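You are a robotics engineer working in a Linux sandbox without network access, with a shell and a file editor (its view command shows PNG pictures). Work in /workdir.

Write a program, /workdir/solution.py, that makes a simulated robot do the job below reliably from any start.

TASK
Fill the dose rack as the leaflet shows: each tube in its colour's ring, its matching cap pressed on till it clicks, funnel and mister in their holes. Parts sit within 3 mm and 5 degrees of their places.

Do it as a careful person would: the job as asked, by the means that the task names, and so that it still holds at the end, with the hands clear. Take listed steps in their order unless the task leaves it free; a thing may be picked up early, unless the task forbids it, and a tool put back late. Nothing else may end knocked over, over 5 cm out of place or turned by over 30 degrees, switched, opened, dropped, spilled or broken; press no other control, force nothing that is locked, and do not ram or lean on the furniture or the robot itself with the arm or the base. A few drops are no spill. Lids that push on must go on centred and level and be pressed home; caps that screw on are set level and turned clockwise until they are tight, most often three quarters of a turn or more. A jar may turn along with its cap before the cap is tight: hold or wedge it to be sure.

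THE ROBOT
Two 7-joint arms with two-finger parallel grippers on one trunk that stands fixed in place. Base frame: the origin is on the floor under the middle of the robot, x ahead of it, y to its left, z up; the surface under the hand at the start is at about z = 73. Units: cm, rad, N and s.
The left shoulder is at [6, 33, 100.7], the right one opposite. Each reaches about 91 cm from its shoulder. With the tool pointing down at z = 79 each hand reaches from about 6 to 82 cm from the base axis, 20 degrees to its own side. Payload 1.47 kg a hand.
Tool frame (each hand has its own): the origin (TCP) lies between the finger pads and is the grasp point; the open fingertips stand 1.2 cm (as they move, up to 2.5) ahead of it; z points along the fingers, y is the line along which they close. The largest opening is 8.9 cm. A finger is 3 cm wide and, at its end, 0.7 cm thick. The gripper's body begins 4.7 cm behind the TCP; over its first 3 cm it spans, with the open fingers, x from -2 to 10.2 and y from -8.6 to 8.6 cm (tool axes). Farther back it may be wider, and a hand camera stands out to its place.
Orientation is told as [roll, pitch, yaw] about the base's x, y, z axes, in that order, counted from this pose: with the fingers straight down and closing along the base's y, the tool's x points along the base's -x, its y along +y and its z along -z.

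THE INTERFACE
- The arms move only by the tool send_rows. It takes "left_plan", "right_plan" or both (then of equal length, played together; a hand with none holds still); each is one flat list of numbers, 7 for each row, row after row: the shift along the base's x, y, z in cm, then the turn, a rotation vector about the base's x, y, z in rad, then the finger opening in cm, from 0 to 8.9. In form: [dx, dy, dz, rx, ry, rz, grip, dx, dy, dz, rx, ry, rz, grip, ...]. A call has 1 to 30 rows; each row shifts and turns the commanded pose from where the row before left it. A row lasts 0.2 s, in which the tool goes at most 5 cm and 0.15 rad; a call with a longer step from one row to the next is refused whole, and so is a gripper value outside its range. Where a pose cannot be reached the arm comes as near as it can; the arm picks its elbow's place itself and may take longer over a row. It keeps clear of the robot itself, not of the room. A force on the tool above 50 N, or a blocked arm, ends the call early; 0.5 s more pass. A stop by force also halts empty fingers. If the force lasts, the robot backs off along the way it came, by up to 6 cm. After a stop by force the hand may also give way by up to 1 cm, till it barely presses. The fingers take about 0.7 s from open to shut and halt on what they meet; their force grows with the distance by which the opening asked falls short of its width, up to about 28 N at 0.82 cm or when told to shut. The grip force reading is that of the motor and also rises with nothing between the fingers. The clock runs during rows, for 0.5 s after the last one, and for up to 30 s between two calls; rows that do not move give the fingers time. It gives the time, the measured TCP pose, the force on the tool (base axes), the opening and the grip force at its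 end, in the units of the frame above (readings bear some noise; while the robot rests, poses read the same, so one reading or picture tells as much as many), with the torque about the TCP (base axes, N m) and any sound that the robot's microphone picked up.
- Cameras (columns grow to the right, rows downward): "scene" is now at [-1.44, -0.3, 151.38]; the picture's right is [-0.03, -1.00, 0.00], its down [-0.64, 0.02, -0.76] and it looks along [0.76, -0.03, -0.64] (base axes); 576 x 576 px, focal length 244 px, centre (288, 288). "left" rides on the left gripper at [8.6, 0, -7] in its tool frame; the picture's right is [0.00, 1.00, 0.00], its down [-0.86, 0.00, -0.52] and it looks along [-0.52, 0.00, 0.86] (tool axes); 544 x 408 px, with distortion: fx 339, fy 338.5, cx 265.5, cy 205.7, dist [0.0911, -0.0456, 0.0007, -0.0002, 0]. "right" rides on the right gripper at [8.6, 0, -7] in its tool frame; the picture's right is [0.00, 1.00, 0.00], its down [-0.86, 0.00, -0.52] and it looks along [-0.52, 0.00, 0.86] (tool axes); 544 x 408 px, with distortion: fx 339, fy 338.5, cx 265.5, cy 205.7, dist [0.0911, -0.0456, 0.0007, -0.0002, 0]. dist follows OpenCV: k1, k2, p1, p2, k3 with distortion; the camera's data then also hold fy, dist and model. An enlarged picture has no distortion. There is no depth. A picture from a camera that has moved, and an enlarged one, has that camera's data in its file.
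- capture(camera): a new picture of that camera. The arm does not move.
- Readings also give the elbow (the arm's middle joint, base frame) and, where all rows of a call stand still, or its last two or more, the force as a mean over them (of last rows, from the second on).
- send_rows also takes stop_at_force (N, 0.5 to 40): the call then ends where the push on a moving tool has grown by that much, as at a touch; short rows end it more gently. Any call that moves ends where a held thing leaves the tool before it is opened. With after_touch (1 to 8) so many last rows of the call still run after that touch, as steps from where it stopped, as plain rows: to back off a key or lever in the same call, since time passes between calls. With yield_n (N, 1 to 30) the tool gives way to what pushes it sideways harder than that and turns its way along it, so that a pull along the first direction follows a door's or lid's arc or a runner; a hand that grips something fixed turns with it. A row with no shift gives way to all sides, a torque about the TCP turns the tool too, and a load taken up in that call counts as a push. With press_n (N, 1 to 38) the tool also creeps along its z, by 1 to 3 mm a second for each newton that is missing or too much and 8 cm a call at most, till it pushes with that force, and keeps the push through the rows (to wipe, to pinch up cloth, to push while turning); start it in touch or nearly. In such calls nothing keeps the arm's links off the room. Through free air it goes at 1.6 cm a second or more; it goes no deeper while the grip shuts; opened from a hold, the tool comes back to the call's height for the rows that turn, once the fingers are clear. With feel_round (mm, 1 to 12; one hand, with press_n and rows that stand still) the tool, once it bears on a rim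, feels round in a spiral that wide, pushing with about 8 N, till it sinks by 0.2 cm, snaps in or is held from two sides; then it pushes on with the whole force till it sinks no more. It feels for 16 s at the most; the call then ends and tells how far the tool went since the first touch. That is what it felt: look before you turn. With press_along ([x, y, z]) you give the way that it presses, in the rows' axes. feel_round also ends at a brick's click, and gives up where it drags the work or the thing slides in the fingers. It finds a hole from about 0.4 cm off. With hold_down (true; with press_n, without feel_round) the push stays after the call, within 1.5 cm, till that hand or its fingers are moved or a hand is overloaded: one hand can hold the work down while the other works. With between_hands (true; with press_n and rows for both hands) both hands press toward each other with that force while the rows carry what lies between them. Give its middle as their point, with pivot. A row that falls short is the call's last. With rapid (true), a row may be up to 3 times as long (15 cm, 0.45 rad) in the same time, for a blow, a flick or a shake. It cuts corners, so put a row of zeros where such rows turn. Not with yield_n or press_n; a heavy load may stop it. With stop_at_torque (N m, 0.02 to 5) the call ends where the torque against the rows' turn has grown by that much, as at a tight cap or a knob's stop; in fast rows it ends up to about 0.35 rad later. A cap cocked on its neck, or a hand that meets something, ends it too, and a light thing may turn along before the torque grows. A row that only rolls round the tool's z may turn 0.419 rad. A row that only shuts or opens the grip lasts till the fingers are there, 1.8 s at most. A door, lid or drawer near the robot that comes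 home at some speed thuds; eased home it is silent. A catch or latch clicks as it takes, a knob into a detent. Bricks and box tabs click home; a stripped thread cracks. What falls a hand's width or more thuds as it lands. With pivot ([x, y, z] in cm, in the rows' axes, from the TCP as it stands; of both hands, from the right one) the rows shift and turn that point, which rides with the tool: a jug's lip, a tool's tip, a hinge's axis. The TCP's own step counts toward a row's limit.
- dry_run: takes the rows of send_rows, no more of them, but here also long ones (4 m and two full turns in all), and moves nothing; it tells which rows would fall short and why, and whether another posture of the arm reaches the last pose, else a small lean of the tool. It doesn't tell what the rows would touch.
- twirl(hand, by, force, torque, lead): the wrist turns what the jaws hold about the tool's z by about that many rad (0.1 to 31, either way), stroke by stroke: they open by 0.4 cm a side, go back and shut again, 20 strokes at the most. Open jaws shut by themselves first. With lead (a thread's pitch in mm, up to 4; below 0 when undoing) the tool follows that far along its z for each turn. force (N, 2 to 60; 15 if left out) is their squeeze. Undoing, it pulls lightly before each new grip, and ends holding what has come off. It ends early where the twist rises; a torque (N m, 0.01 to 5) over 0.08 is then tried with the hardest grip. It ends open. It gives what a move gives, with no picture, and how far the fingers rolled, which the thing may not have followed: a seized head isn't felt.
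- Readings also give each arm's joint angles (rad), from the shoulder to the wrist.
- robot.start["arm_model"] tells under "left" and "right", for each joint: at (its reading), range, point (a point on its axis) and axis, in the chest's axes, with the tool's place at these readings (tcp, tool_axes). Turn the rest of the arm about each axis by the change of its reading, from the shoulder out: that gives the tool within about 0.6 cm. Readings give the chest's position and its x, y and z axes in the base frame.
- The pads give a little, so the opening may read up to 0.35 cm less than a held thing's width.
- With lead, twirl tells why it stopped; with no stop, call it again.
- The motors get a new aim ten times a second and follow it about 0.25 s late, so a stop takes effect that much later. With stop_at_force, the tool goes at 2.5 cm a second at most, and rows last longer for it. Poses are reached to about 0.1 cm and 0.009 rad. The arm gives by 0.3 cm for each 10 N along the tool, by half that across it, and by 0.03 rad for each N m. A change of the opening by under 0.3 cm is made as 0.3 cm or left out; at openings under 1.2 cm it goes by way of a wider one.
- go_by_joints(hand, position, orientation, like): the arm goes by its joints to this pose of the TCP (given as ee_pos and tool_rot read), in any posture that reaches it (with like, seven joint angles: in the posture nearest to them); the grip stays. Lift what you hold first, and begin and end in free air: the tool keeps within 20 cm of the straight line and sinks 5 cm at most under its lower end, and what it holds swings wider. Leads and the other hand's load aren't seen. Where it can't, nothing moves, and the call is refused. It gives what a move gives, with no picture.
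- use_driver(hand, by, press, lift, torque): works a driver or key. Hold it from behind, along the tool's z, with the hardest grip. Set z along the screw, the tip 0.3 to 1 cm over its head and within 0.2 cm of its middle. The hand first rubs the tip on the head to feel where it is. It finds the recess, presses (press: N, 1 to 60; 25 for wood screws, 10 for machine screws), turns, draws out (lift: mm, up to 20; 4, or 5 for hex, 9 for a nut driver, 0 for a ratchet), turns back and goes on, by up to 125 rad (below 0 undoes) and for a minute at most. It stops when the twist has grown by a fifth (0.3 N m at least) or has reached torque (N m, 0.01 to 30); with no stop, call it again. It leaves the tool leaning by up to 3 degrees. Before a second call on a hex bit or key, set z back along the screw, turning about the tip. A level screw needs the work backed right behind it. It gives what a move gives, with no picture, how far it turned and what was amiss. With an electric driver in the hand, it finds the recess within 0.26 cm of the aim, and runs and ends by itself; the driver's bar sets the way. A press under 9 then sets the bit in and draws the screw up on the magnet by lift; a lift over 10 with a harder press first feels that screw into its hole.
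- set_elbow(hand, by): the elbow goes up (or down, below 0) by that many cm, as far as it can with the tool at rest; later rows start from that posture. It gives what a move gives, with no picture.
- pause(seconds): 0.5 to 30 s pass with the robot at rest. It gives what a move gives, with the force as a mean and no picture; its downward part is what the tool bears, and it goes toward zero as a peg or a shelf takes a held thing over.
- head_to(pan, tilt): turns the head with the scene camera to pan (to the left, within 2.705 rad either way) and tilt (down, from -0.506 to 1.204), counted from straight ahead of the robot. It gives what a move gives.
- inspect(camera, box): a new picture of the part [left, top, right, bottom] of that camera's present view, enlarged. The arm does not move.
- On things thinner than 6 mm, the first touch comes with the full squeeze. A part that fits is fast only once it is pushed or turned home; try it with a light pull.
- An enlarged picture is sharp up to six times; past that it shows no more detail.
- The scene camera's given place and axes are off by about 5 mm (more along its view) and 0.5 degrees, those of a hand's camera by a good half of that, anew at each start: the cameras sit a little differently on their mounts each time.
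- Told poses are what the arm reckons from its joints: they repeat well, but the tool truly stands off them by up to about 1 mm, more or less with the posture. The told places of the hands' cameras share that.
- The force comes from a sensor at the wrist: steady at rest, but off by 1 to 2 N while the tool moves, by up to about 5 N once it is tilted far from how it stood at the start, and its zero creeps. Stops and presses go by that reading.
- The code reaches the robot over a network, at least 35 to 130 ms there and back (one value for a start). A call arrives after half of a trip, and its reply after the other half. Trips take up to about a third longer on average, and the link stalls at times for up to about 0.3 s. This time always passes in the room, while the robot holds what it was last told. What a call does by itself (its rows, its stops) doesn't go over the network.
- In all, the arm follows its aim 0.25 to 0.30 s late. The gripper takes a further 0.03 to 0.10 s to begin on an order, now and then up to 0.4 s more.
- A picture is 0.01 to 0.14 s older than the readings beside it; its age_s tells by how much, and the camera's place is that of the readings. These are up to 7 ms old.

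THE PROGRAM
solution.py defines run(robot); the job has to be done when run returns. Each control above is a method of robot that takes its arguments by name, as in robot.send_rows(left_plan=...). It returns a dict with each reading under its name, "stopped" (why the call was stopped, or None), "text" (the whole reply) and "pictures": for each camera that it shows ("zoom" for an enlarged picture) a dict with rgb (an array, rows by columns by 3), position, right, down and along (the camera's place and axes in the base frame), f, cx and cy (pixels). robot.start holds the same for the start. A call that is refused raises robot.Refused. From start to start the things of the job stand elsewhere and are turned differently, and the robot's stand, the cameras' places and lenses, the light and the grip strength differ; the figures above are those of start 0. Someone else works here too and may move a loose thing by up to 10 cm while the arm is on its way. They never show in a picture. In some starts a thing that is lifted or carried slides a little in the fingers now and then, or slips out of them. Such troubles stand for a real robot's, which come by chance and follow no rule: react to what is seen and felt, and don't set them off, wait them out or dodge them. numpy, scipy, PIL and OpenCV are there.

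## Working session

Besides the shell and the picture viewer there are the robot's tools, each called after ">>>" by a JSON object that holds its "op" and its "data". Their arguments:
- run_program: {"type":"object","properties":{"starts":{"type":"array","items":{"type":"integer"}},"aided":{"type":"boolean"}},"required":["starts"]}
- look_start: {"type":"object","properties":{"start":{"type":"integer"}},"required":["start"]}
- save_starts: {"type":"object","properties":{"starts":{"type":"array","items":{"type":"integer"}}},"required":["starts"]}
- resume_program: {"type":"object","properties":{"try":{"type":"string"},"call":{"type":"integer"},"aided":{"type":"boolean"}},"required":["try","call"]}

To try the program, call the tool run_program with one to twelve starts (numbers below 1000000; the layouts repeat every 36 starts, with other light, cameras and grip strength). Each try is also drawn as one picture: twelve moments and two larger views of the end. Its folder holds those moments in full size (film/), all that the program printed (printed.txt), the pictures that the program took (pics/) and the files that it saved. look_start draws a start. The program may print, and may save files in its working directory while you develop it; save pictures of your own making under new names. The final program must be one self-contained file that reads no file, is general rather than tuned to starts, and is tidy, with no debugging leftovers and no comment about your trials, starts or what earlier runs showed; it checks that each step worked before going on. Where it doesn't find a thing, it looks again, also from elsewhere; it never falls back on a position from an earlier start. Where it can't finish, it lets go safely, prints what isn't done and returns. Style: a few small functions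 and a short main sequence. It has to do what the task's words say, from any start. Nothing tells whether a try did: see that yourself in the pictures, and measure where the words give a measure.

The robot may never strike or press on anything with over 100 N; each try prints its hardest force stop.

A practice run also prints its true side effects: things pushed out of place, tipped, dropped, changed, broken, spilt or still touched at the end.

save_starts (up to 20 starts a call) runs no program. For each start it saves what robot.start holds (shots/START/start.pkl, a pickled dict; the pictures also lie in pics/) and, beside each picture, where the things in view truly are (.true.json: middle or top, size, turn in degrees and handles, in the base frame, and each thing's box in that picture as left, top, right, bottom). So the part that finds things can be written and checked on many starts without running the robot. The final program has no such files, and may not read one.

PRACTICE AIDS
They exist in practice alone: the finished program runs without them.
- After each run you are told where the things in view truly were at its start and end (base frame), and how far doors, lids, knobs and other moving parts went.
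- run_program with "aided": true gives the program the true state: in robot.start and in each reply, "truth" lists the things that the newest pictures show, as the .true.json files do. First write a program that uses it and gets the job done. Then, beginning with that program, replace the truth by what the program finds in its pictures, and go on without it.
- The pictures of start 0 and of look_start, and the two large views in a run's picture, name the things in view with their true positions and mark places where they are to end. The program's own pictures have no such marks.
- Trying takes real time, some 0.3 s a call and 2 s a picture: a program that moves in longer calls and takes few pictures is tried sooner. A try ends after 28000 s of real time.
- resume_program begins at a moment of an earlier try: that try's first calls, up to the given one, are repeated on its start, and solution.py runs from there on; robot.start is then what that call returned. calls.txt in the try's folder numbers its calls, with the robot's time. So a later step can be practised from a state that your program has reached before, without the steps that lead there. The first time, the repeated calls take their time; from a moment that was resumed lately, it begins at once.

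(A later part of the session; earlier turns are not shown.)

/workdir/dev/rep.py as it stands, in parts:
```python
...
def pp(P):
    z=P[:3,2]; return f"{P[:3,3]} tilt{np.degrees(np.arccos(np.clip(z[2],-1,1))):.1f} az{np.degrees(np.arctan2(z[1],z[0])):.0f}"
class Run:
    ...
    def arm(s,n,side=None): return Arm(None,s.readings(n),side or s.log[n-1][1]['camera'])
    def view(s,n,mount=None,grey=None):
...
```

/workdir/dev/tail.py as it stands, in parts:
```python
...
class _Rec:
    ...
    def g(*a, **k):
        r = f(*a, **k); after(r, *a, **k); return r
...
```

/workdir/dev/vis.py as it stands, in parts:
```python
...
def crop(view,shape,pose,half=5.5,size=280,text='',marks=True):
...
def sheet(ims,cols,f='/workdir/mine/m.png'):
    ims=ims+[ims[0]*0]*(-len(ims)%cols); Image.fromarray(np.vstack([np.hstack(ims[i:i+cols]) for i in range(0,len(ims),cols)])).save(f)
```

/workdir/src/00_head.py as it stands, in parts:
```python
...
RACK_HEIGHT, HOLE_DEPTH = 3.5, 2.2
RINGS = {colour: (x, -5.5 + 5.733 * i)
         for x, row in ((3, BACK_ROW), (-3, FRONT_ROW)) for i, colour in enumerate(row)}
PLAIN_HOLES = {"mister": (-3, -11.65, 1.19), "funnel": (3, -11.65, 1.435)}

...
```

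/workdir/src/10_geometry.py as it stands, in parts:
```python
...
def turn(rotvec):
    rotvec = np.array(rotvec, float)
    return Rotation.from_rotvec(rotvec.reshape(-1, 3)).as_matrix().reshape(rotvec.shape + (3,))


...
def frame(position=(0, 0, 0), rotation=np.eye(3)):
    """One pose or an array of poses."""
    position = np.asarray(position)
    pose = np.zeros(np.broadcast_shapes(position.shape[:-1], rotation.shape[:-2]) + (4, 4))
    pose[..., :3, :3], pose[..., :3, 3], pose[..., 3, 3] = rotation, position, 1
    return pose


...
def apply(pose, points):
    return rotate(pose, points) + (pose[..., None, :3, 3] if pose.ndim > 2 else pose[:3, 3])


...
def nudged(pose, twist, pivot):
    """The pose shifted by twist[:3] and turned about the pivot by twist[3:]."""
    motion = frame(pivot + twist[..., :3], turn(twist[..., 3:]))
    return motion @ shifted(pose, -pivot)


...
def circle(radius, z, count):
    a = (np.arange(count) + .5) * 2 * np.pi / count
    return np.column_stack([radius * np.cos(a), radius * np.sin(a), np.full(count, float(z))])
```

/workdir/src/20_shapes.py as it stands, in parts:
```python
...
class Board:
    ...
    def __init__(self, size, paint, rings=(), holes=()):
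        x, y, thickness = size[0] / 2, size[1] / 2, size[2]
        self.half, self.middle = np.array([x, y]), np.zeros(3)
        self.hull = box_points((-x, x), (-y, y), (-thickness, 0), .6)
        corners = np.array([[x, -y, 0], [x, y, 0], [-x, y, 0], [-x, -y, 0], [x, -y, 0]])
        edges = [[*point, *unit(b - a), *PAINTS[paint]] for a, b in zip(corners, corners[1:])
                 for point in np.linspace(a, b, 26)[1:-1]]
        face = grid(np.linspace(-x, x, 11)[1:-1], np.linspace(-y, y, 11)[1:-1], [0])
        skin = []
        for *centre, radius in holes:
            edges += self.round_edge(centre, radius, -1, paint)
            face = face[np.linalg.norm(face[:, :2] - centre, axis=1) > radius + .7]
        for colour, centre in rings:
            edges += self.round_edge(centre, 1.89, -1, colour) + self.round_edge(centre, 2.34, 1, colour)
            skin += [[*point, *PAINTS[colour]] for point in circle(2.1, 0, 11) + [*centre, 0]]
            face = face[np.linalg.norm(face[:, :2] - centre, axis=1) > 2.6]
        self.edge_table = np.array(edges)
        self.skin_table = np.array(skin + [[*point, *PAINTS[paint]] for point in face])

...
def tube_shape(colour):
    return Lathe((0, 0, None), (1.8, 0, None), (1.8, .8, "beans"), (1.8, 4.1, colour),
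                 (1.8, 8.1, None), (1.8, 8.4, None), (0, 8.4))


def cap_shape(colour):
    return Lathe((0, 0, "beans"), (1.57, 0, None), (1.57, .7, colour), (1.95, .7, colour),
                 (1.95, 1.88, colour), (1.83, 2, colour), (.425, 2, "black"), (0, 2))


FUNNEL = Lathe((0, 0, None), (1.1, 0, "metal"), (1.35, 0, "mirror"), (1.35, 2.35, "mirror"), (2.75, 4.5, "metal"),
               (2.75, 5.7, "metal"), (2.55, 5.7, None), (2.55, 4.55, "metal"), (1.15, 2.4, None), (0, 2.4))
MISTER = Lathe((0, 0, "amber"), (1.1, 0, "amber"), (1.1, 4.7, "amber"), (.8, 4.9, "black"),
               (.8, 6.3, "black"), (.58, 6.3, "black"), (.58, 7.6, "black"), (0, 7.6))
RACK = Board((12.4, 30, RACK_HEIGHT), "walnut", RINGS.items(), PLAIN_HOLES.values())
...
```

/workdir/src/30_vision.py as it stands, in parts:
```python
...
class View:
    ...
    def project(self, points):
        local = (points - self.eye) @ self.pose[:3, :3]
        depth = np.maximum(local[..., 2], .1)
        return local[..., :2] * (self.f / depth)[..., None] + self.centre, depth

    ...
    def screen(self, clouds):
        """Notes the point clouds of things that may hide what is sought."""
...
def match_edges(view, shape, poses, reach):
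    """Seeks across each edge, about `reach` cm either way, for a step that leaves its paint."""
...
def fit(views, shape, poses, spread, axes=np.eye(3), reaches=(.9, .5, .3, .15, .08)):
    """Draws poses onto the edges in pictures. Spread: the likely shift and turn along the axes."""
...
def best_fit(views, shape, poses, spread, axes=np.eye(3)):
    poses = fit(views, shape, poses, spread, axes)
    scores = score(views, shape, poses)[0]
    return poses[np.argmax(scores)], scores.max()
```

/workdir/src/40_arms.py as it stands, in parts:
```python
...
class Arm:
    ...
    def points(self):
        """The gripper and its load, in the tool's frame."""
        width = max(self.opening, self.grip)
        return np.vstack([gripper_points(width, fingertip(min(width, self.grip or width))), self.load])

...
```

View /workdir/mine/m.png

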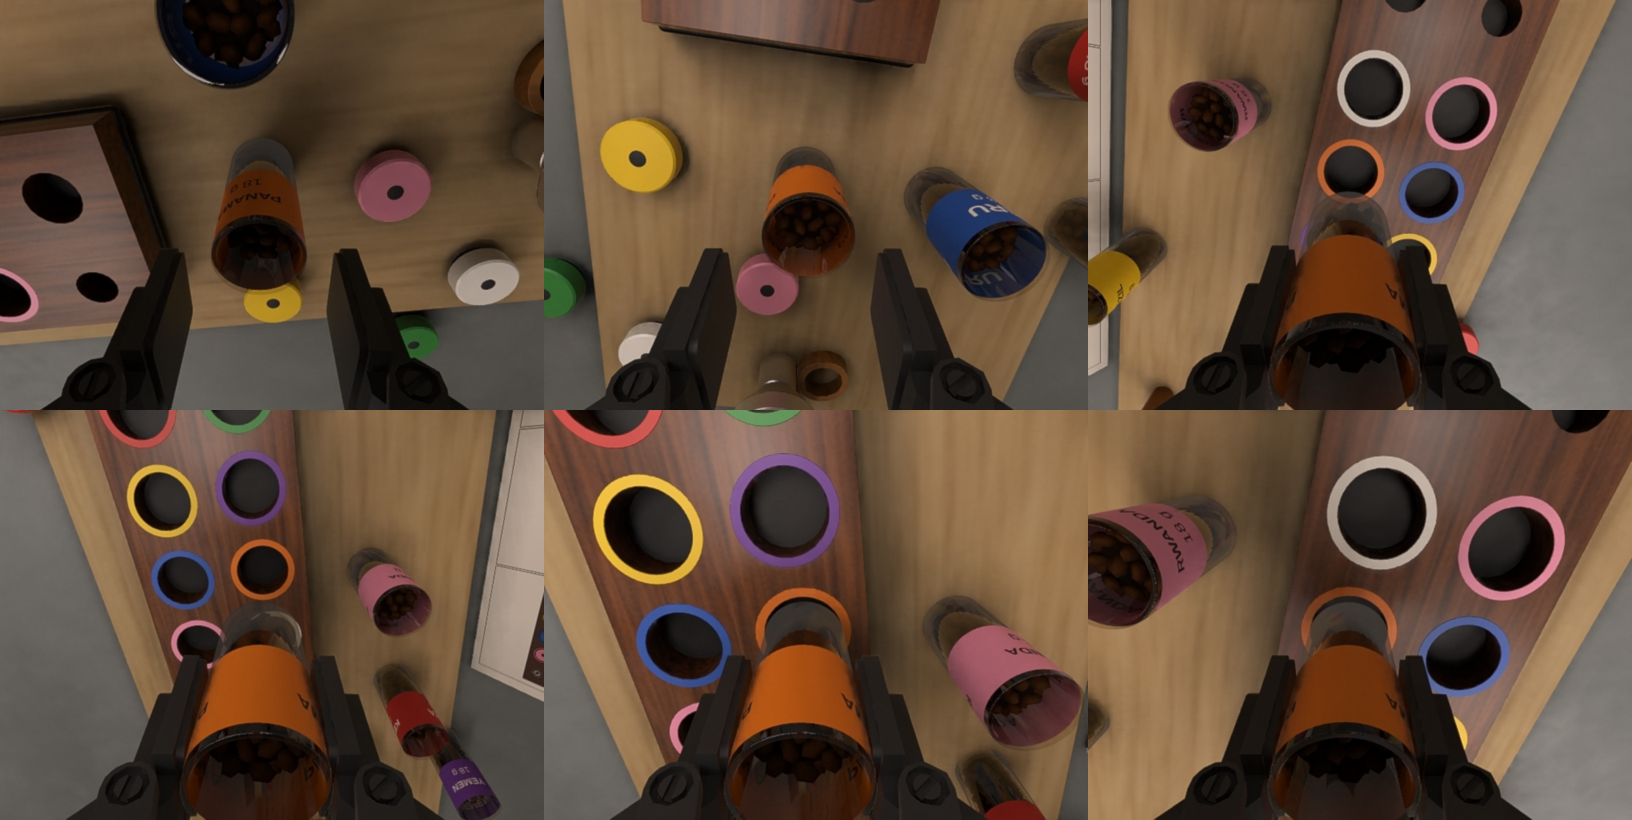

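```bash
cd /workdir && sed -i 's/ \["\(left\|right\) joints allow[^"]*"\]//; s/"\(left\|right\) joints allow[^"]*", //' runs/009_start0/log.txt; grep -E "TRIP|confirm|fetch|INSERT|GONE|set down|REFUSED|heard|fall short|press_n" runs/009_start0/log.txt | cut -c1-210 | sed -n 8,175p
```

```text
[94 t213 r165]   INSERT False gap -0.48 [64.37 -7.38 74.95] tilt1.7 az-95
[105 t247 r208]    send r {'press_n': 8, 'feel_round': 4}  [64.4, -6.82, 81.66] F [-0.1, -0.6, 6.9] o 3.57 ['the right tool went since the first touch: [-0.04, 0.3, -0.04]']
[105 t247 r208]   INSERT False gap -0.55 [64.38 -6.86 74.93] tilt0.3 az120
[117 t281 r251]    send r {'press_n': 8, 'feel_round': 4}  [64.57, -7.63, 81.63] F [-5.5, -6.8, 9.8] o 3.57 ['the right tool went since the first touch: [-0.03, -0.06, -0.03]']
[117 t281 r251]   INSERT False gap -0.43 [64.52 -7.41 75.05] tilt1.3 az-88
[123 t290 r260]   set down [ 63.23 -29.4   73.83] tilt0.5 az88
[128 t294 r265] TRIP orange tube right c0.0 beta-0 grip[0.   0.   5.99] from [ 63.23 -29.4   73.83] tilt0.5 az88 stop None
[130 t300 r268]   GONE right ['yellow cap']
[130 t300 r268]   confirm False [ 63.19 -29.08  74.24] tilt0.9 az-88 0.42
[130 t300 r268]   fetch False 4.87 [-0.    0.    5.99] tilt180.0 az180
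[143 t319 r283] TRIP orange tube right c0.1 beta-10 grip[-0.51  0.    5.95] from [ 63.19 -29.08  74.24] tilt0.9 az-88 stop None
[145 t327 r288]   confirm True [ 63.2  -29.26  74.37] tilt1.8 az87 0.71
[148 t334 r292]   fetch True 3.59 [ 0.64 -0.02  5.93] tilt170.1 az178
[161 t356 r318]    send r {'press_n': 8, 'feel_round': 4} STOP [64.18, -6.15, 81.99] F [-0.4, -0.1, 0.4] o 3.59 ['the right tool went since the first touch: [0.19, -0.53, -1.91]', 'stopped in row 8 (right hand)
[161 t356 r318]   INSERT True gap -0.08 [64.64 -7.69 75.41] tilt0.7 az-4
[167 t362 r324] TRIP purple tube right c0.7 beta10 grip[0.51 0.   5.95] from [ 80.86 -30.53  74.26] tilt1.0 az155 stop None
[169 t368 r327]   confirm False [ 80.75 -30.38  74.22] tilt0.7 az-63 0.35
[169 t368 r327]   fetch False 4.87 [-0.53  0.    5.95] tilt170.0 az0
[204 t430 r370] TRIP purple tube right c0.8 beta-20 grip[-1.01  0.    6.58] from [ 80.91 -30.48  74.27] tilt1.5 az-178 stop None
[206 t438 r373]   confirm True [ 80.87 -30.29  74.4 ] tilt2.9 az-137 0.55
[209 t444 r378]   fetch True 3.59 [ 1.32 -0.02  6.48] tilt160.3 az179
[220 t466 r404]    send r {'press_n': 8, 'feel_round': 4} STOP [63.46, -0.21, 82.18] F [-0.2, -0.5, 0.9] o 3.57 ['the right tool went since the first touch: [0.13, -0.15, -2.02]', 'stopped in row 8 (right hand)
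[220 t466 r404]   INSERT True gap -0.09 [64.61 -1.81 75.37] tilt0.4 az103
[226 t473 r411] TRIP green tube left c0.0 beta-0 grip[0.   0.   5.99] from [70.62 37.87 73.42] tilt1.1 az-123 stop None
[228 t479 r414]   confirm True [70.51 37.64 73.31] tilt1.0 az59 0.63
[231 t485 r418]   fetch True 3.57 [0.01 0.02 5.99] tilt179.6 az-70
[243 t504 r442]   INSERT False gap 2.77 [64.61  4.22 78.27] tilt0.6 az-71
[249 t509 r449]   INSERT False gap 2.77 [64.62  4.18 78.29] tilt0.4 az-173
[255 t516 r457]   INSERT False gap 2.84 [64.55  4.11 78.36] tilt0.1 az-114
[261 t525 r468]   set down [70.53 37.58 72.72] tilt1.4 az65
[265 t530 r471]   GONE scene ['green tube']
[274 t547 r483] TRIP green tube left c0.0 beta-0 grip[0.   0.   5.99] from [70.83 38.18 73.41] tilt1.1 az-129 stop None
[276 t552 r485]   confirm True [70.69 37.98 73.34] tilt1.2 az50 0.64
[279 t559 r489]   fetch True 3.59 [0.06 0.03 5.98] tilt179.6 az-97
[298 t588 r524]   INSERT False gap 2.65 [64.6   4.25 78.25] tilt1.1 az-128
[304 t593 r531]   INSERT False gap 2.84 [64.65  4.16 78.43] tilt0.5 az-113
[310 t603 r541]   set down [70.43 38.05 74.38] tilt0.3 az-147
[314 t604 r543]   GONE scene ['green tube']
[323 t617 r555] TRIP green tube left c6.4 beta90 grip[1.44 0.   1.53] from [72.15 40.21 75.16] tilt91.1 az51 stop [32.9  -3.64 74.78] tilt90.0 az60
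[325 t623 r558]   confirm True [72.05 40.13 74.39] tilt86.0 az51 0.73
[328 t629 r561]   fetch True 3.59 [-1.55  0.02  1.45] tilt89.9 az-0
[333 t640 r571]   set down [32.96 -3.69 75.13] tilt90.1 az60
[338 t645 r576] TRIP green tube left c3.2 beta-40 grip[-1.44  0.    6.3 ] from [32.96 -3.69 75.13] tilt90.1 az60 stop None
[341 t655 r581]   confirm True [33.55 -3.64 74.79] tilt87.8 az59 0.58
[344 t661 r585]   fetch True 3.57 [2.95 0.01 5.82] tilt140.0 az-180
[350 t673 r598]   INSERT False gap 2.78 [64.66  4.3  78.27] tilt0.3 az-173
[356 t678 r604]   INSERT False gap 2.83 [64.63  4.3  78.32] tilt0.4 az-137
[362 t684 r611]   INSERT False gap 2.76 [64.67  4.3  78.24] tilt0.4 az-177
[368 t689 r619]   INSERT False gap 2.78 [64.72  4.39 78.26] tilt0.3 az-178
[375 t703 r636]   set down [33.62 -3.63 74.26] tilt88.0 az59
[380 t709 r641] TRIP green tube left c3.6 beta-50 grip[-1.72  0.    6.02] from [33.62 -3.63 74.26] tilt88.0 az59 stop None
[382 t714 r644]   confirm True [33.82 -3.77 74.14] tilt89.5 az60 0.7
[382 t714 r644]   fetch False 4.87 [3.51 0.   5.19] tilt130.0 az180
[387 t718 r652] TRIP green tube left c6.5 beta90 grip[2.24 0.   4.58] from [33.82 -3.77 74.14] tilt89.5 az60 stop [31.36 -2.1  74.78] tilt90.0 az30
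[389 t725 r656]   confirm True [33.58 -3.96 74.37] tilt89.3 az59 0.7
[392 t731 r660]   fetch True 3.59 [-4.55 -0.01  2.25] tilt90.3 az0
[397 t740 r670]   set down [31.35 -2.15 74.16] tilt90.0 az30
[401 t745 r675]   GONE scene ['green tube']
[410 t762 r687] TRIP green tube left c3.8 beta-40 grip[-1.44  0.    6.3 ] from [32.81 -1.92 75.08] tilt93.1 az26 stop None
[412 t769 r691]   confirm True [33.04 -2.07 74.33] tilt85.6 az27 0.69
[415 t776 r696]   fetch True 3.57 [2.92 0.   5.89] tilt140.1 az-180
[421 t789 r714]   INSERT False gap 2.84 [64.62  4.3  78.34] tilt0.5 az-127
[427 t794 r721]   INSERT False gap 2.86 [64.71  4.35 78.35] tilt0.7 az-133
[433 t800 r728]   INSERT False gap 2.81 [64.64  4.37 78.31] tilt0.6 az-164
[439 t805 r735]   INSERT False gap 2.88 [64.77  4.25 78.39] tilt0.5 az154
[446 t821 r754]   set down [33.08 -1.99 74.05] tilt85.3 az27
[451 t827 r760] TRIP green tube left c3.3 beta-40 grip[-1.44  0.    7.83] from [33.08 -1.99 74.05] tilt85.3 az27 stop None
[453 t833 r764]   confirm True [32.99 -1.87 74.18] tilt85.4 az28 0.69
[456 t839 r767]   fetch True 3.59 [4.08 0.02 6.92] tilt140.0 az-180
[491 t895 r833]   set down [32.95 -1.89 74.71] tilt85.6 az28
[496 t901 r838] TRIP green tube left c3.0 beta-30 grip[-1.12  0.    8.05] from [32.95 -1.89 74.71] tilt85.6 az28 stop None
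[498 t907 r841]   confirm True [33.24 -2.12 74.47] tilt84.0 az27 0.67
[501 t913 r844]   fetch True 3.57 [ 3.08 -0.01  7.62] tilt150.2 az180
[507 t926 r860]   INSERT False gap 2.82 [64.54  4.19 78.29] tilt0.2 az18
[513 t931 r867]   INSERT False gap 2.82 [64.67  4.26 78.32] tilt0.3 az-156
[519 t937 r873]   INSERT False gap 2.8 [64.65  4.28 78.28] tilt0.5 az-154
[525 t942 r880]   INSERT False gap 2.76 [64.58  4.29 78.23] tilt0.4 az-116
[532 t957 r898]   set down [33.27 -2.2  74.3 ] tilt84.0 az27
[536 t963 r903]   GONE scene ['green tube']
[545 t979 r913] TRIP green tube left c3.8 beta-40 grip[-1.44  0.    6.3 ] from [32.7  -1.51 75.09] tilt93.3 az28 stop None
[547 t985 r916]   confirm True [32.85 -1.61 74.33] tilt86.6 az28 0.66
[550 t991 r920]   fetch True 3.57 [3.   0.03 5.71] tilt140.0 az-179
[556 t1004 r937]   INSERT False gap 2.75 [64.64  4.35 78.24] tilt0.3 az-147
[562 t1010 r945]   INSERT False gap 2.88 [64.68  4.38 78.37] tilt0.3 az-120
[568 t1015 r952]   INSERT False gap 2.77 [64.65  4.37 78.26] tilt0.8 az-136
[574 t1021 r960]   INSERT False gap 2.8 [64.65  4.35 78.3 ] tilt0.4 az174
[581 t1036 r978]   set down [32.84 -1.66 74.15] tilt86.4 az28
[586 t1042 r984] TRIP green tube left c3.6 beta-50 grip[-1.72  0.    6.02] from [32.84 -1.66 74.15] tilt86.4 az28 stop None
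[588 t1048 r987]   confirm True [32.92 -1.95 74.18] tilt89.5 az28 0.72
[588 t1048 r987]   fetch False 4.83 [3.51 0.   5.19] tilt130.0 az180
[593 t1053 r994] TRIP green tube right c6.5 beta90 grip[2.24 0.   6.87] from [32.92 -1.95 74.18] tilt89.5 az28 stop [31.36 -2.1  74.78] tilt90.0 az30
[595 t1060 r997]   confirm True [32.76 -2.12 74.45] tilt87.5 az28 0.7
[598 t1066 r1001]   fetch True 3.59 [-6.88  0.01  2.25] tilt89.9 az-0
[603 t1073 r1009]   set down [31.44 -2.03 75.08] tilt90.0 az30
[608 t1079 r1014] TRIP orange cap left c3.1 beta10 grip[0.25 0.   2.74] from [53.44 30.36 74.27] tilt1.1 az62 stop None
[610 t1085 r1017]   confirm True [53.45 30.16 74.03] tilt1.0 az-71 0.88
[613 t1091 r1021]   fetch True 3.84 [-0.27  0.01  2.8 ] tilt169.7 az-2
[623 t1107 r1040]    send l {'press_n': 15}  [64.45, -7.13, 85.92] F [-3.5, 4.5, 14.8] o 3.84
[624 t1110 r1044]    send l {'press_n': 25}  [64.59, -7.38, 85.82] F [-4.5, 4.2, 24.5] o 3.84 ['heard: snap']
[624 t1110 r1044]   INSERT True gap 0.09 [64.87 -7.73 83.33] tilt1.4 az132
[630 t1116 r1050] TRIP purple cap left c2.9 beta-0 grip[0.   0.   2.76] from [61.29 25.2  74.31] tilt0.7 az-1 stop None
[632 t1120 r1053]   confirm True [61.32 25.08 74.11] tilt0.6 az28 0.69
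[635 t1125 r1056]   fetch True 3.89 [-0.03  0.    2.85] tilt179.8 az-77
[645 t1141 r1075]    send l {'press_n': 15}  [64.57, -1.74, 85.94] F [-3.6, 3.9, 14.8] o 3.89 ['heard: snap']
[645 t1141 r1075]   INSERT True gap 0.02 [64.64 -1.66 83.22] tilt0.5 az-146
[651 t1147 r1082] TRIP pink tube right c0.1 beta10 grip[0.51 0.   7.48] from [73.41 -9.59 74.24] tilt2.0 az170 stop None
[653 t1152 r1085]   confirm False [73.07 -9.52 74.42] tilt0.6 az-13 0.13
[653 t1152 r1085]   fetch False 4.96 [-0.8   0.    7.45] tilt170.0 az0
[688 t1215 r1140] TRIP yellow tube left c1.6 beta-30 grip[-1.12  0.    7.29] from [80.33  4.7  74.1 ] tilt1.9 az-178 stop None
[690 t1224 r1146]   GONE left ['red tube']
[690 t1224 r1146]   confirm False [79.88  4.57 74.33] tilt3.6 az129 0.76
[690 t1224 r1146]   fetch False 4.87 [2.67 0.   6.87] tilt150.0 az180
[703 t1247 r1164] TRIP yellow tube right c2.8 beta-40 grip[-1.44  0.    7.83] from [79.88  4.57 74.33] tilt3.6 az129 stop None
[705 t1254 r1168]   confirm True [79.91  4.94 74.38] tilt4.5 az-123 0.68
[707 t1258 r1171]   fetch False 4.96 [3.93 0.   6.92] tilt140.0 az180
[712 t1264 r1178] TRIP yellow tube left c2.4 beta-20 grip[-1.01  0.    8.11] from [79.91  4.94 74.38] tilt4.5 az-123 stop None
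[714 t1272 r1183]   confirm True [79.94  4.77 74.4 ] tilt3.1 az-170 0.71
[717 t1280 r1189]   fetch True 3.57 [1.9  0.01 7.9 ] tilt159.7 az-179
[730 t1312 r1247]    send l {'press_n': 8, 'feel_round': 4}  [56.51, -2.43, 83.65] F [4.6, -6.4, 5.3] o 3.57 ['the left tool went since the first touch: [0.35, 0.38, -0.23]']
[730 t1312 r1247]   INSERT True gap -0.39 [58.86 -1.33 75.03] tilt1.3 az86
[736 t1320 r1257] TRIP red tube right c0.1 beta10 grip[0.51 0.   5.95] from [ 75.45 -21.47  74.32] tilt1.3 az137 stop None
[738 t1327 r1261]   confirm True [ 75.37 -21.33  74.36] tilt0.4 az52 0.6
[741 t1333 r1266]   fetch True 3.57 [-0.49 -0.01  5.91] tilt170.1 az1
[774 t1384 r1347]   set down [ 75.39 -21.35  74.38] tilt0.6 az13
[779 t1389 r1352] TRIP red tube right c0.1 beta10 grip[0.51 0.   5.95] from [ 75.39 -21.35  74.38] tilt0.6 az13 stop None
[781 t1395 r1356]   confirm True [ 75.46 -21.28  74.42] tilt0.6 az-31 0.56
[784 t1402 r1361]   fetch True 3.59 [-0.49  0.    5.88] tilt170.1 az-0
[817 t1451 r1428]   set down [ 75.49 -21.32  74.36] tilt0.6 az-17
[822 t1456 r1433] TRIP red tube right c0.1 beta10 grip[0.51 0.   5.95] from [ 75.49 -21.32  74.36] tilt0.6 az-17 stop None
[824 t1462 r1437]   confirm True [ 75.61 -21.33  74.42] tilt0.6 az-20 0.58
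[827 t1469 r1443]   fetch True 3.59 [-0.54 -0.    5.98] tilt170.0 az0
[860 t1519 r1519]   set down [ 75.55 -21.36  74.29] tilt0.6 az-16
[865 t1524 r1526] TRIP red tube right c0.1 beta10 grip[0.51 0.   5.95] from [ 75.55 -21.36  74.29] tilt0.6 az-16 stop None
[867 t1529 r1529]   confirm True [ 75.7  -21.35  74.31] tilt0.7 az-27 0.55
[870 t1534 r1533]   fetch True 3.59 [-0.58  0.02  5.94] tilt169.8 az-2
[903 t1584 r1607]   set down [ 75.73 -21.37  74.41] tilt0.6 az-35
[908 t1589 r1613] TRIP red tube right c0.1 beta10 grip[0.51 0.   5.95] from [ 75.73 -21.37  74.41] tilt0.6 az-35 stop None
[910 t1595 r1616]   confirm True [ 75.86 -21.37  74.43] tilt0.6 az-29 0.54
[913 t1602 r1621]   fetch True 3.59 [-0.56  0.02  5.9 ] tilt170.0 az-2
[946 t1651 r1689]   set down [ 75.93 -21.41  74.28] tilt0.2 az-13
[951 t1656 r1694] TRIP red tube right c0.1 beta10 grip[0.51 0.   5.95] from [ 75.93 -21.41  74.28] tilt0.2 az-13 stop None
[953 t1661 r1698]   confirm True [ 76.08 -21.35  74.31] tilt0.6 az-26 0.53
[956 t1667 r1702]   fetch True 3.59 [-0.53 -0.    5.99] tilt169.9 az0
[989 t1717 r1767]   set down [ 76.11 -21.44  74.41] tilt0.4 az-43
[994 t1722 r1772] TRIP red tube right c0.1 beta10 grip[0.51 0.   5.95] from [ 76.11 -21.44  74.41] tilt0.4 az-43 stop None
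[996 t1727 r1775]   confirm True [ 76.21 -21.41  74.42] tilt0.5 az-32 0.53
[999 t1733 r1779]   fetch True 3.59 [-0.5  -0.01  5.94] tilt170.2 az0
[1032 t1782 r1847]   set down [ 76.27 -21.41  74.34] tilt0.8 az-41
[1037 t1787 r1853] TRIP red tube right c0.1 beta10 grip[0.51 0.   5.95] from [ 76.27 -21.41  74.34] tilt0.8 az-41 stop None
[1039 t1792 r1856]   confirm True [ 76.37 -21.36  74.36] tilt0.7 az-24 0.55
[1042 t1798 r1860]   fetch True 3.59 [-0.6   0.    5.99] tilt169.7 az-0
[1075 t1848 r1928]   set down [ 76.46 -21.44  74.39] tilt0.5 az-10
[1080 t1852 r1933] TRIP red tube right c0.2 beta10 grip[0.51 0.   5.95] from [ 76.46 -21.44  74.39] tilt0.5 az-10 stop None
[1082 t1858 r1937]   confirm True [ 76.58 -21.34  74.44] tilt0.6 az-23 0.57
[1085 t1865 r1941]   fetch True 3.59 [-0.47  0.02  6.03] tilt170.3 az-1
[1118 t1914 r2007]   set down [ 76.62 -21.28  74.31] tilt0.6 az-36
[1123 t1919 r2012] TRIP red tube right c0.2 beta10 grip[0.51 0.   5.95] from [ 76.62 -21.28  74.31] tilt0.6 az-36 stop None
[1125 t1924 r2016]   confirm True [ 76.75 -21.22  74.32] tilt0.7 az-20 0.55
[1128 t1930 r2020]   fetch True 3.59 [-0.5   0.02  5.96] tilt170.0 az-1
[1161 t1980 r2093]   set down [ 76.73 -21.3   74.44] tilt0.4 az-22
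[1166 t1985 r2099] TRIP red tube right c0.2 beta10 grip[0.51 0.   5.95] from [ 76.73 -21.3   74.44] tilt0.4 az-22 stop None
[1168 t1991 r2102]   confirm True [ 76.85 -21.27  74.44] tilt0.6 az-11 0.55
[1171 t1997 r2107]   fetch True 3.59 [-0.55 -0.    6.03] tilt169.8 az0
[1204 t2046 r2172]   set down [ 76.83 -21.28  74.39] tilt0.6 az2
[1209 t2052 r2177] TRIP red tube right c0.2 beta10 grip[0.51 0.   5.95] from [ 76.83 -21.28  74.39] tilt0.6 az2 stop None
[1211 t2057 r2180]   confirm True [ 76.94 -21.32  74.34] tilt0.8 az-5 0.55
[1214 t2062 r2184]   fetch True 3.59 [-0.53  0.01  6.01] tilt170.1 az-1
[1247 t2112 r2247]   set down [ 76.97 -21.31  74.36] tilt0.7 az-21
```

```bash
cd /workdir && cat > /tmp/a.py <<'EOF'
exec(open('/workdir/dev/rep.py').read())
R=Run('009'); R.cams,rack,mat,leaf=pickle.load(open('/workdir/mine/cams009.pkl','rb'))
print(R.log[160][2]['text'][-700:])
ns=[n for n in R.num if R.log[n-1][1]['camera']!='scene' and n<740]
marks=[]; seen=[]
for n in ns:
    v=R.view(n)
    if any(np.allclose(v.told,t,atol=.3) for t in seen): continue
    seen.append(v.told); v.screen(v.fingers)
    P,sc=best_fit([v],RACK,rack[None],[.3,.3,.3,.01,.01,.01])
    if sc<.45: continue
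    f=match_edges(v,RACK,P[None],.06); good=(f.quality[0]>.6)&(abs(f.offsets[0])<2)
    nm=f.normals[0,good]; px=v.project(f.points[0,good])[0]+nm*f.offsets[0,good,None]
    marks.append((v.camera,v.told,v.f,v.centre,np.nonzero(good)[0],nm,px,n))
print(len(marks))
cols=list(RINGS)
def table(g):
    pitch,y0,xr,ri,ro,mx,my,mr,fx,fy,fr,sx,sy,bias,hz=g
    pts=RACK.edge_table[:,:3].copy(); pts[:96]*=[sx/6.2,sy/15,1]; k=96
    for (x,y,r) in ((mx,my,mr),(fx,fy,fr)):
        pts[k:k+23]=circle(r,hz,23)+[x,y,0]; k+=23
    pts[:96,2]=hz
    for i in range(8):
        c=[xr if i<4 else -xr,y0+pitch*(i%4),0]
        pts[k:k+23]=circle(ri,0,23)+c; k+=23; pts[k:k+23]=circle(ro,0,23)+c; k+=23
    return pts
g0=np.array([5.733,-5.5,3,1.89,2.34,-3,-11.65,1.19,3,-11.65,1.435,6.2,15,0,0])
def res(x,split=False):
    M={'left':frame(x[:3],turn(x[3:6])),'right':frame(x[6:9],turn(x[9:12]))}
    P=nudged(rack,x[12:18],rack[:3,3]); g=g0+x[18:]; pts=apply(P,table(g)); out=[]
    for cam,told,f,c,idx,nm,px,n in marks:
        V=told@M[cam]; l=(pts[idx]-V[:3,3])@V[:3,:3]; out.append(np.sum((l[:,:2]*f/l[:,2:]+c-px)*nm,1)+g[13])
    return out if split else np.concatenate(out)
s=least_squares(res,np.zeros(33),loss='soft_l1',f_scale=.5)
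np.set_printoptions(precision=3)
print(s.x[:12]); print(pp(nudged(rack,s.x[12:18],rack[:3,3]))); print(dict(zip('pitch,y0,xr,ri,ro,mx,my,mr,fx,fy,fr,sx,sy,bias,hz'.split(','),(g0+s.x[18:]).round(3))))
print([(m[-1],round(float(np.median(abs(r))),2)) for m,r in zip(marks,res(s.x,True))])
for c,x in (('left',s.x[:6]),('right',s.x[6:12])): R.cams[c]['mount']=frame(x[:3],turn(x[3:]))
pickle.dump((R.cams,nudged(rack,s.x[12:18],rack[:3,3]),mat,leaf),open('/workdir/mine/cams009b.pkl','wb'))
EOF
python /tmp/a.py
```

```text
 -6.15, 81.99]
right_tool_rot: [-0.011, -0.356, -1.201]
right_ft_force: [-0.4, -0.1, 0.4]
right_mean force: [-1.71, -0.72, 6.27]
right_torque: [0.06, 0.03, 0.02]
right_opening: 3.59
right_grasp_force: 27.8
right_joint angles: [0.328, 0.833, 0.33, 1.299, -0.635, 1.206, -1.091]
right_elbow: [29.1, -23.29, 116.81]
right joints allow a turn about the tool's z of: [4.712, -2.094]
the right tool went since the first touch: [0.19, -0.53, -1.91]
chest position: [-0.01, 0.01, 100.72]
chest axes: [[1.0, 0.0, 0.0], [0.0, 1.0, 0.0], [0.0, 0.0, 1.0]]
head pan, tilt: [0.002, 0.867]
stopped in row 8 (right hand): it sank and bears again, or is held from two sides; the commanded pose is now the measured one
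27
[ 0.131  0.13  -0.04  -0.005  0.003 -0.     0.258 -0.098  0.288 -0.007  0.002 -0.003]
[61.508 -7.481 77.545] tilt0.1 az-152
{'pitch': np.float64(5.698), 'y0': np.float64(-5.494), 'xr': np.float64(2.995), 'ri': np.float64(1.895), 'ro': np.float64(2.327), 'mx': np.float64(-3.195), 'my': np.float64(-11.608), 'mr': np.float64(1.182), 'fx': np.float64(2.801), 'fy': np.float64(-11.598), 'fr': np.float64(1.437), 'sx': np.float64(6.179), 'sy': np.float64(14.986), 'bias': np.float64(0.209), 'hz': np.float64(-0.043)}
[(9, 0.25), (12, 0.12), (15, 0.38), (22, 0.07), (25, 0.19), (32, 0.13), (36, 0.21), (43, 0.13), (54, 0.28), (58, 0.55), (86, 0.16), (89, 0.52), (109, 0.19), (112, 0.79), (150, 0.18), (153, 0.07), (156, 0.17), (212, 0.29), (215, 0.24), (233, 0.08), (281, 0.13), (618, 0.18), (637, 0.3), (640, 0.22), (719, 0.18), (722, 0.15), (725, 0.18)]
```

```bash
cd /workdir && sed -i 's/-5.5 + 5.733 \* i/-5.5 + 5.7 * i/; s/"mister": (-3, -11.65, 1.19), "funnel": (3, -11.65, 1.435)/"mister": (-3.2, -11.6, 1.19), "funnel": (2.8, -11.6, 1.44)/' src/00_head.py && sed -i 's/self.round_edge(centre, 1.89, -1, colour) + self.round_edge(centre, 2.34, 1, colour)/self.round_edge(centre, 1.89, -1, colour) + self.round_edge(centre, 2.33, 1, colour)/' src/20_shapes.py && cat > /tmp/a.py <<'EOF'
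exec(open('/workdir/dev/rep.py').read())
R=Run('009'); R.cams,rack,mat,leaf=pickle.load(open('/workdir/mine/cams009b.pkl','rb'))
ims=[]
def bright(v): v.rgb=np.clip(v.rgb,0,9)**.6*1.25; return v
for n,col,pos in ((62,'orange',[63.2,-29.4,74]),(169,'purple',[80.8,-30.4,74]),(653,'pink',[73.1,-9.5,74]),(738,'red',[75.4,-21.3,74])):
    v=R.view(n); v.screen(v.fingers); sh=tube_shape(col)
    ims.append(crop(bright(R.view(n)),sh,frame(pos),4.2,400,str(n),marks=False)); ims.append(crop(v,sh,frame(pos),4.2,400,str(n)))
for n,g,col,pos in ((89,80,'orange',[63.2,-29.4,74]),(743,741,'red',[75.4,-21.3,74]),(725,717,'yellow',[79.8,4.7,74]),(233,231,'green',[70.5,37.7,73])):
    while n not in R.num: n+=1
    v=R.view(n); v.screen(v.fingers); sh=tube_shape(col); P=v.tool@np.linalg.inv(R.arm(g,v.camera).pose)@frame(pos)
    ims.append(crop(bright(R.view(n)),sh,P,4.2,400,str(n),marks=False)); ims.append(crop(v,sh,P,4.2,400,str(n)))
sheet(ims,4)
EOF
python /tmp/a.py
```

```text
(no output)
```

View /workdir/mine/m.png

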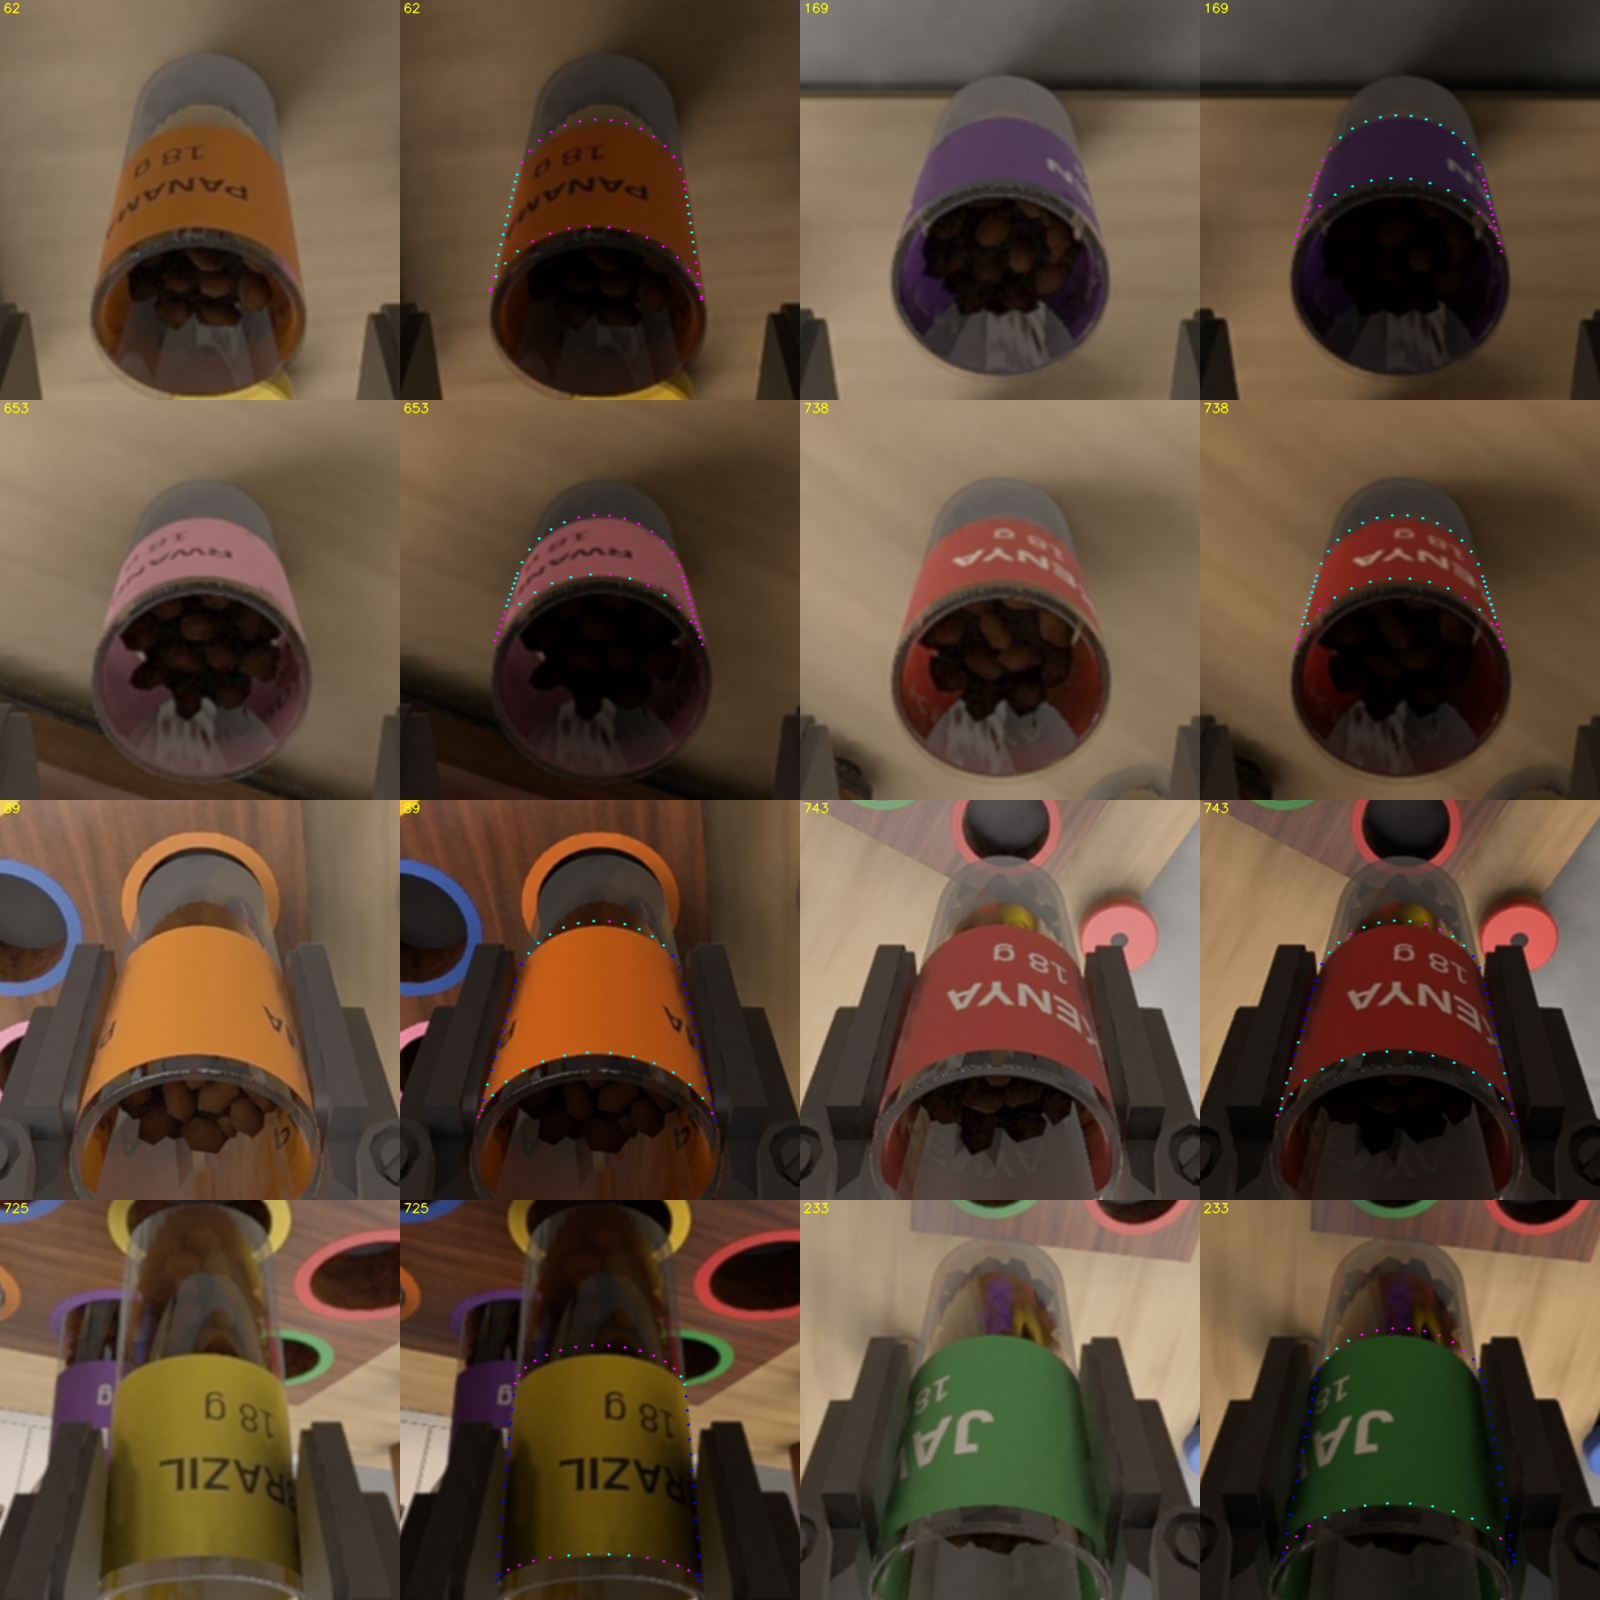

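```bash
cd /workdir && grep -E "TRIP (mister|funnel|yellow cap)" -A22 runs/009_start0/log.txt | grep -E "TRIP|confirm|fetch|INSERT|GONE|set down|grip|heard|press_n" | cut -c1-200 | head -50; cat > /tmp/a.py <<'EOF'
exec(open('/workdir/dev/rep.py').read())
R=Run('009'); R.cams,rack,mat,leaf=pickle.load(open('/workdir/mine/cams009b.pkl','rb'))
ims=[]
def bright(v): v.rgb=np.clip(v.rgb,0,9)**.6*1.25; return v
L=open(R.dir+'/log.txt').read().splitlines()
def first(name):
    i=[k for k,l in enumerate(L) if 'TRIP '+name in l]
    for k in i:
        blk=L[k+1:k+16]; c=[l for l in blk if 'confirm' in l][0]
        if 'True' in c and 'fetch True' in [l for l in blk if 'fetch' in l][0]:
            return [int(l[1:].split()[0]) for l in (c,[l for l in blk if 'fetch True' in l][0],[l for l in blk if '  grip' in l][0])]
for name,sh,pos in (('orange cap',cap_shape('orange'),[53.45,30.16,74]),('yellow cap',cap_shape('yellow'),[54.2,-29,74]),('mister',MISTER,[77.2,22.3,74]),('funnel',FUNNEL,[63.1,-44.7,74])):
    n,g,m=first(name); print(name,n,g,m)
    v=R.view(n); v.screen(v.fingers); P=fit([v],sh,frame(pos)[None],[.1,.1,.001,1e-4,1e-4,1e-4],reaches=(.2,.1,.05))[0]; print(pp(P))
    h=3 if 'cap' in name else 4.2
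    ims.append(crop(bright(R.view(n)),sh,P,h,400,str(n),marks=False)); ims.append(crop(v,sh,P,h,400,str(n)))
    v=R.view(m); v.screen(v.fingers); P=v.tool@np.linalg.inv(R.arm(g,v.camera).pose)@P
    ims.append(crop(bright(R.view(m)),sh,P,h,400,str(m),marks=False)); ims.append(crop(v,sh,P,h,400,str(m)))
sheet(ims,4)
EOF
python /tmp/a.py
```

```text
[1252 t2117 r2251] TRIP yellow cap right c2.6 beta-0 grip[0.   0.   2.91] from [ 53.73 -28.8   74.58] tilt2.9 az-82 stop None
[1254 t2121 r2253]   confirm True [ 54.13 -29.03  74.14] tilt0.5 az-86 0.84
[1257 t2127 r2257]   fetch True 3.89 [ 0.06 -0.    2.91] tilt179.8 az115
[1259 t2132 r2262]   grip True [-0.05  0.03  2.84] tilt179.7 az121 0.84 | [0.02 0.03 2.79] tilt178.8 az163 0.86 |
[1262 t2135 r2264]   grip True [-0.01  0.01  2.83] tilt179.6 az125 0.88 | [0.06 0.01 2.78] tilt178.6 az162 0.89 |
[1264 t2139 r2269]    send r {'press_n': 15}  [58.72, -1.54, 86.03] F [-4.1, -2.4, 14.7] o 3.89 ['heard: snap']
[1264 t2139 r2269]   INSERT True gap -0.02 [58.73 -1.55 83.2 ] tilt0.5 az-119
[1270 t2145 r2275] TRIP mister left c1.8 beta10 grip[0.4 0.  5.4] from [77.34 22.4  74.35] tilt1.5 az-150 stop None
[1272 t2151 r2278]   confirm True [77.12 22.31 74.11] tilt0.5 az-25 0.6
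[1275 t2157 r2281]   fetch True 2.16 [-0.59 -0.    5.45] tilt170.0 az0
[1277 t2162 r2286]   grip True [-0.6  -0.    5.44] tilt170.1 az0 0.49 | [-0.61 -0.01  5.47] tilt170.9 az1 0.53 |
[1280 t2165 r2289]   grip True [-0.58 -0.02  5.47] tilt170.1 az1 0.29 | [-0.75 -0.03  5.78] tilt172.4 az3 0.39 |
[1280 t2165 r2289]   INSERT False gap 2.45 [ 58.39 -19.2   78.18] tilt2.8 az135
[1283 t2167 r2292]   grip True [-0.84 -0.02  5.88] tilt172.2 az2 0.50 | [-0.88 -0.    5.94] tilt172.5 az2 0.52 |
[1307 t2209 r2336] TRIP funnel right c0.0 beta-0 grip[0.  0.  6.5] from [ 62.96 -44.74  74.14] tilt1.8 az-99 stop None
[1309 t2213 r2338]   confirm True [ 63.08 -44.67  74.25] tilt0.7 az-101 0.72
[1312 t2219 r2342]   fetch True 5.56 [-0.04  0.    6.41] tilt179.8 az-19
[1314 t2225 r2351]   grip True [-0.07 -0.04  6.49] tilt179.8 az103 0.68 | [-0.12 -0.03  6.53] tilt179.9 az-116 0.68 |
[1317 t2228 r2356]   grip True [-0.1  -0.    6.47] tilt179.7 az98 0.72 | [-0.1  -0.01  6.47] tilt179.7 az98 0.72 |
[1317 t2228 r2356]   INSERT False gap 2.81 [ 64.52 -19.12  78.33] tilt0.3 az76
[1320 t2233 r2363]   grip True [-0.04  0.01  6.43] tilt179.6 az83 0.66 | [-0.09  0.02  6.45] tilt179.8 az55 0.66 |
[1349 t2266 r2410] TRIP funnel right c0.0 beta-0 grip[0.  0.  6.5] from [ 63.09 -44.73  74.24] tilt0.8 az-76 stop None
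[1351 t2270 r2412]   confirm True [ 62.99 -44.68  74.17] tilt0.7 az-74 0.72
[1354 t2276 r2415]   fetch True 5.56 [-0.1   0.    6.51] tilt179.9 az-169
[1356 t2279 r2420]   grip True [-0.1   0.05  6.51] tilt179.7 az158 0.64 | [-0.06  0.05  6.5 ] tilt179.4 az161 0.65 |
[1363 t2288 r2431]   grip True [-0.09  0.03  6.5 ] tilt179.7 az157 0.70 | [-0.1   0.03  6.51] tilt179.8 az94 0.71 |
[1370 t2296 r2443]   grip True [-0.12  0.05  6.52] tilt179.8 az160 0.67 | [-0.12  0.05  6.52] tilt179.8 az162 0.67 |
[1392 t2321 r2478] TRIP funnel right c0.0 beta-0 grip[0.  0.  6.5] from [ 62.98 -44.75  74.17] tilt0.9 az-77 stop None
[1394 t2325 r2480]   confirm True [ 62.98 -44.79  74.17] tilt0.7 az-83 0.74
[1397 t2330 r2484]   fetch True 5.56 [-0.06 -0.    6.44] tilt179.7 az19
[1399 t2334 r2491]   grip True [-0.11 -0.03  6.46] tilt179.1 az78 0.67 | [-0.17 -0.02  6.51] tilt179.5 az72 0.69 |
[1406 t2342 r2508]   grip True [-0.15 -0.04  6.41] tilt179.0 az80 0.68 | [-0.13 -0.05  6.4 ] tilt179.0 az84 0.68 |
[1413 t2350 r2526]   grip True [-0.14 -0.02  6.45] tilt178.8 az79 0.70 | [-0.18 -0.01  6.48] tilt179.0 az72 0.71 |
[1435 t2375 r2572] TRIP funnel right c0.0 beta-0 grip[0.  0.  6.5] from [ 62.99 -44.86  74.17] tilt0.5 az-87 stop None
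[1437 t2379 r2575]   confirm True [ 62.99 -44.87  74.18] tilt0.7 az-84 0.74
[1440 t2384 r2579]   fetch True 5.61 [-0.07  0.    6.6 ] tilt179.9 az-92
[1442 t2388 r2583]   grip True [-0.12  0.06  6.66] tilt179.8 az-152 0.67 | [-0.16  0.06  6.69] tilt179.7 az-122 0.67 |
[1449 t2396 r2595]   grip True [-0.15  0.03  6.67] tilt179.9 az-144 0.68 | [-0.16  0.04  6.67] tilt179.9 az-139 0.69 |
[1456 t2405 r2606]   grip True [-0.14  0.09  6.62] tilt179.8 az-122 0.68 | [-0.15  0.09  6.62] tilt179.8 az-117 0.68 |
[1477 t2431 r2638] TRIP funnel right c0.0 beta-0 grip[0.  0.  6.5] from [ 63.   -44.85  74.14] tilt0.6 az-78 stop None
[1479 t2435 r2641]   confirm True [ 63.05 -44.88  74.17] tilt0.7 az-77 0.72
[1482 t2440 r2645]   fetch True 5.56 [ 0.01 -0.    6.57] tilt179.9 az176
[1484 t2446 r2652]   grip True [-0.06 -0.01  6.58] tilt179.6 az122 0.62 | [-0.08 -0.01  6.59] tilt179.6 az120 0.62 |
[1487 t2449 r2657]   grip True [-0.11 -0.04  6.6 ] tilt179.5 az113 0.70 | [-0.12 -0.05  6.61] tilt179.5 az110 0.70 |
[1487 t2449 r2657]   INSERT False gap 2.8 [ 64.46 -19.13  78.26] tilt0.4 az26
[1490 t2452 r2660]   grip True [-0.04 -0.04  6.61] tilt179.6 az118 0.66 | [-0.06 -0.04  6.62] tilt179.7 az118 0.66 |
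[1516 t2481 r2703] TRIP funnel right c0.0 beta-0 grip[0.  0.  6.5] from [ 63.02 -44.88  74.12] tilt0.9 az-83 stop None
[1518 t2486 r2706]   confirm False [ 61.9  -44.1   73.95] tilt3.1 az108 0.13
[1518 t2486 r2706]   fetch False 6.85 [-0.   0.   6.5] tilt180.0 az180
[1532 t2505 r2734] TRIP red tube right c0.5 beta-20 grip[-1.01  0.    8.11] from [ 76.97 -21.31  74.36] tilt0.7 az-21 stop [ 39.5 -18.   73. ] tilt0.0 az0
orange cap 610 613 615
[53.44 30.17 74.  ] tilt0.0 az-25
yellow cap 1254 1257 1259
[ 54.11 -29.01  74.  ] tilt0.0 az-141
mister 1272 1275 1277
[77.22 22.29 74.  ] tilt0.0 az-53
funnel 1309 1312 1314
[ 63.05 -44.65  74.  ] tilt0.0 az-106
```

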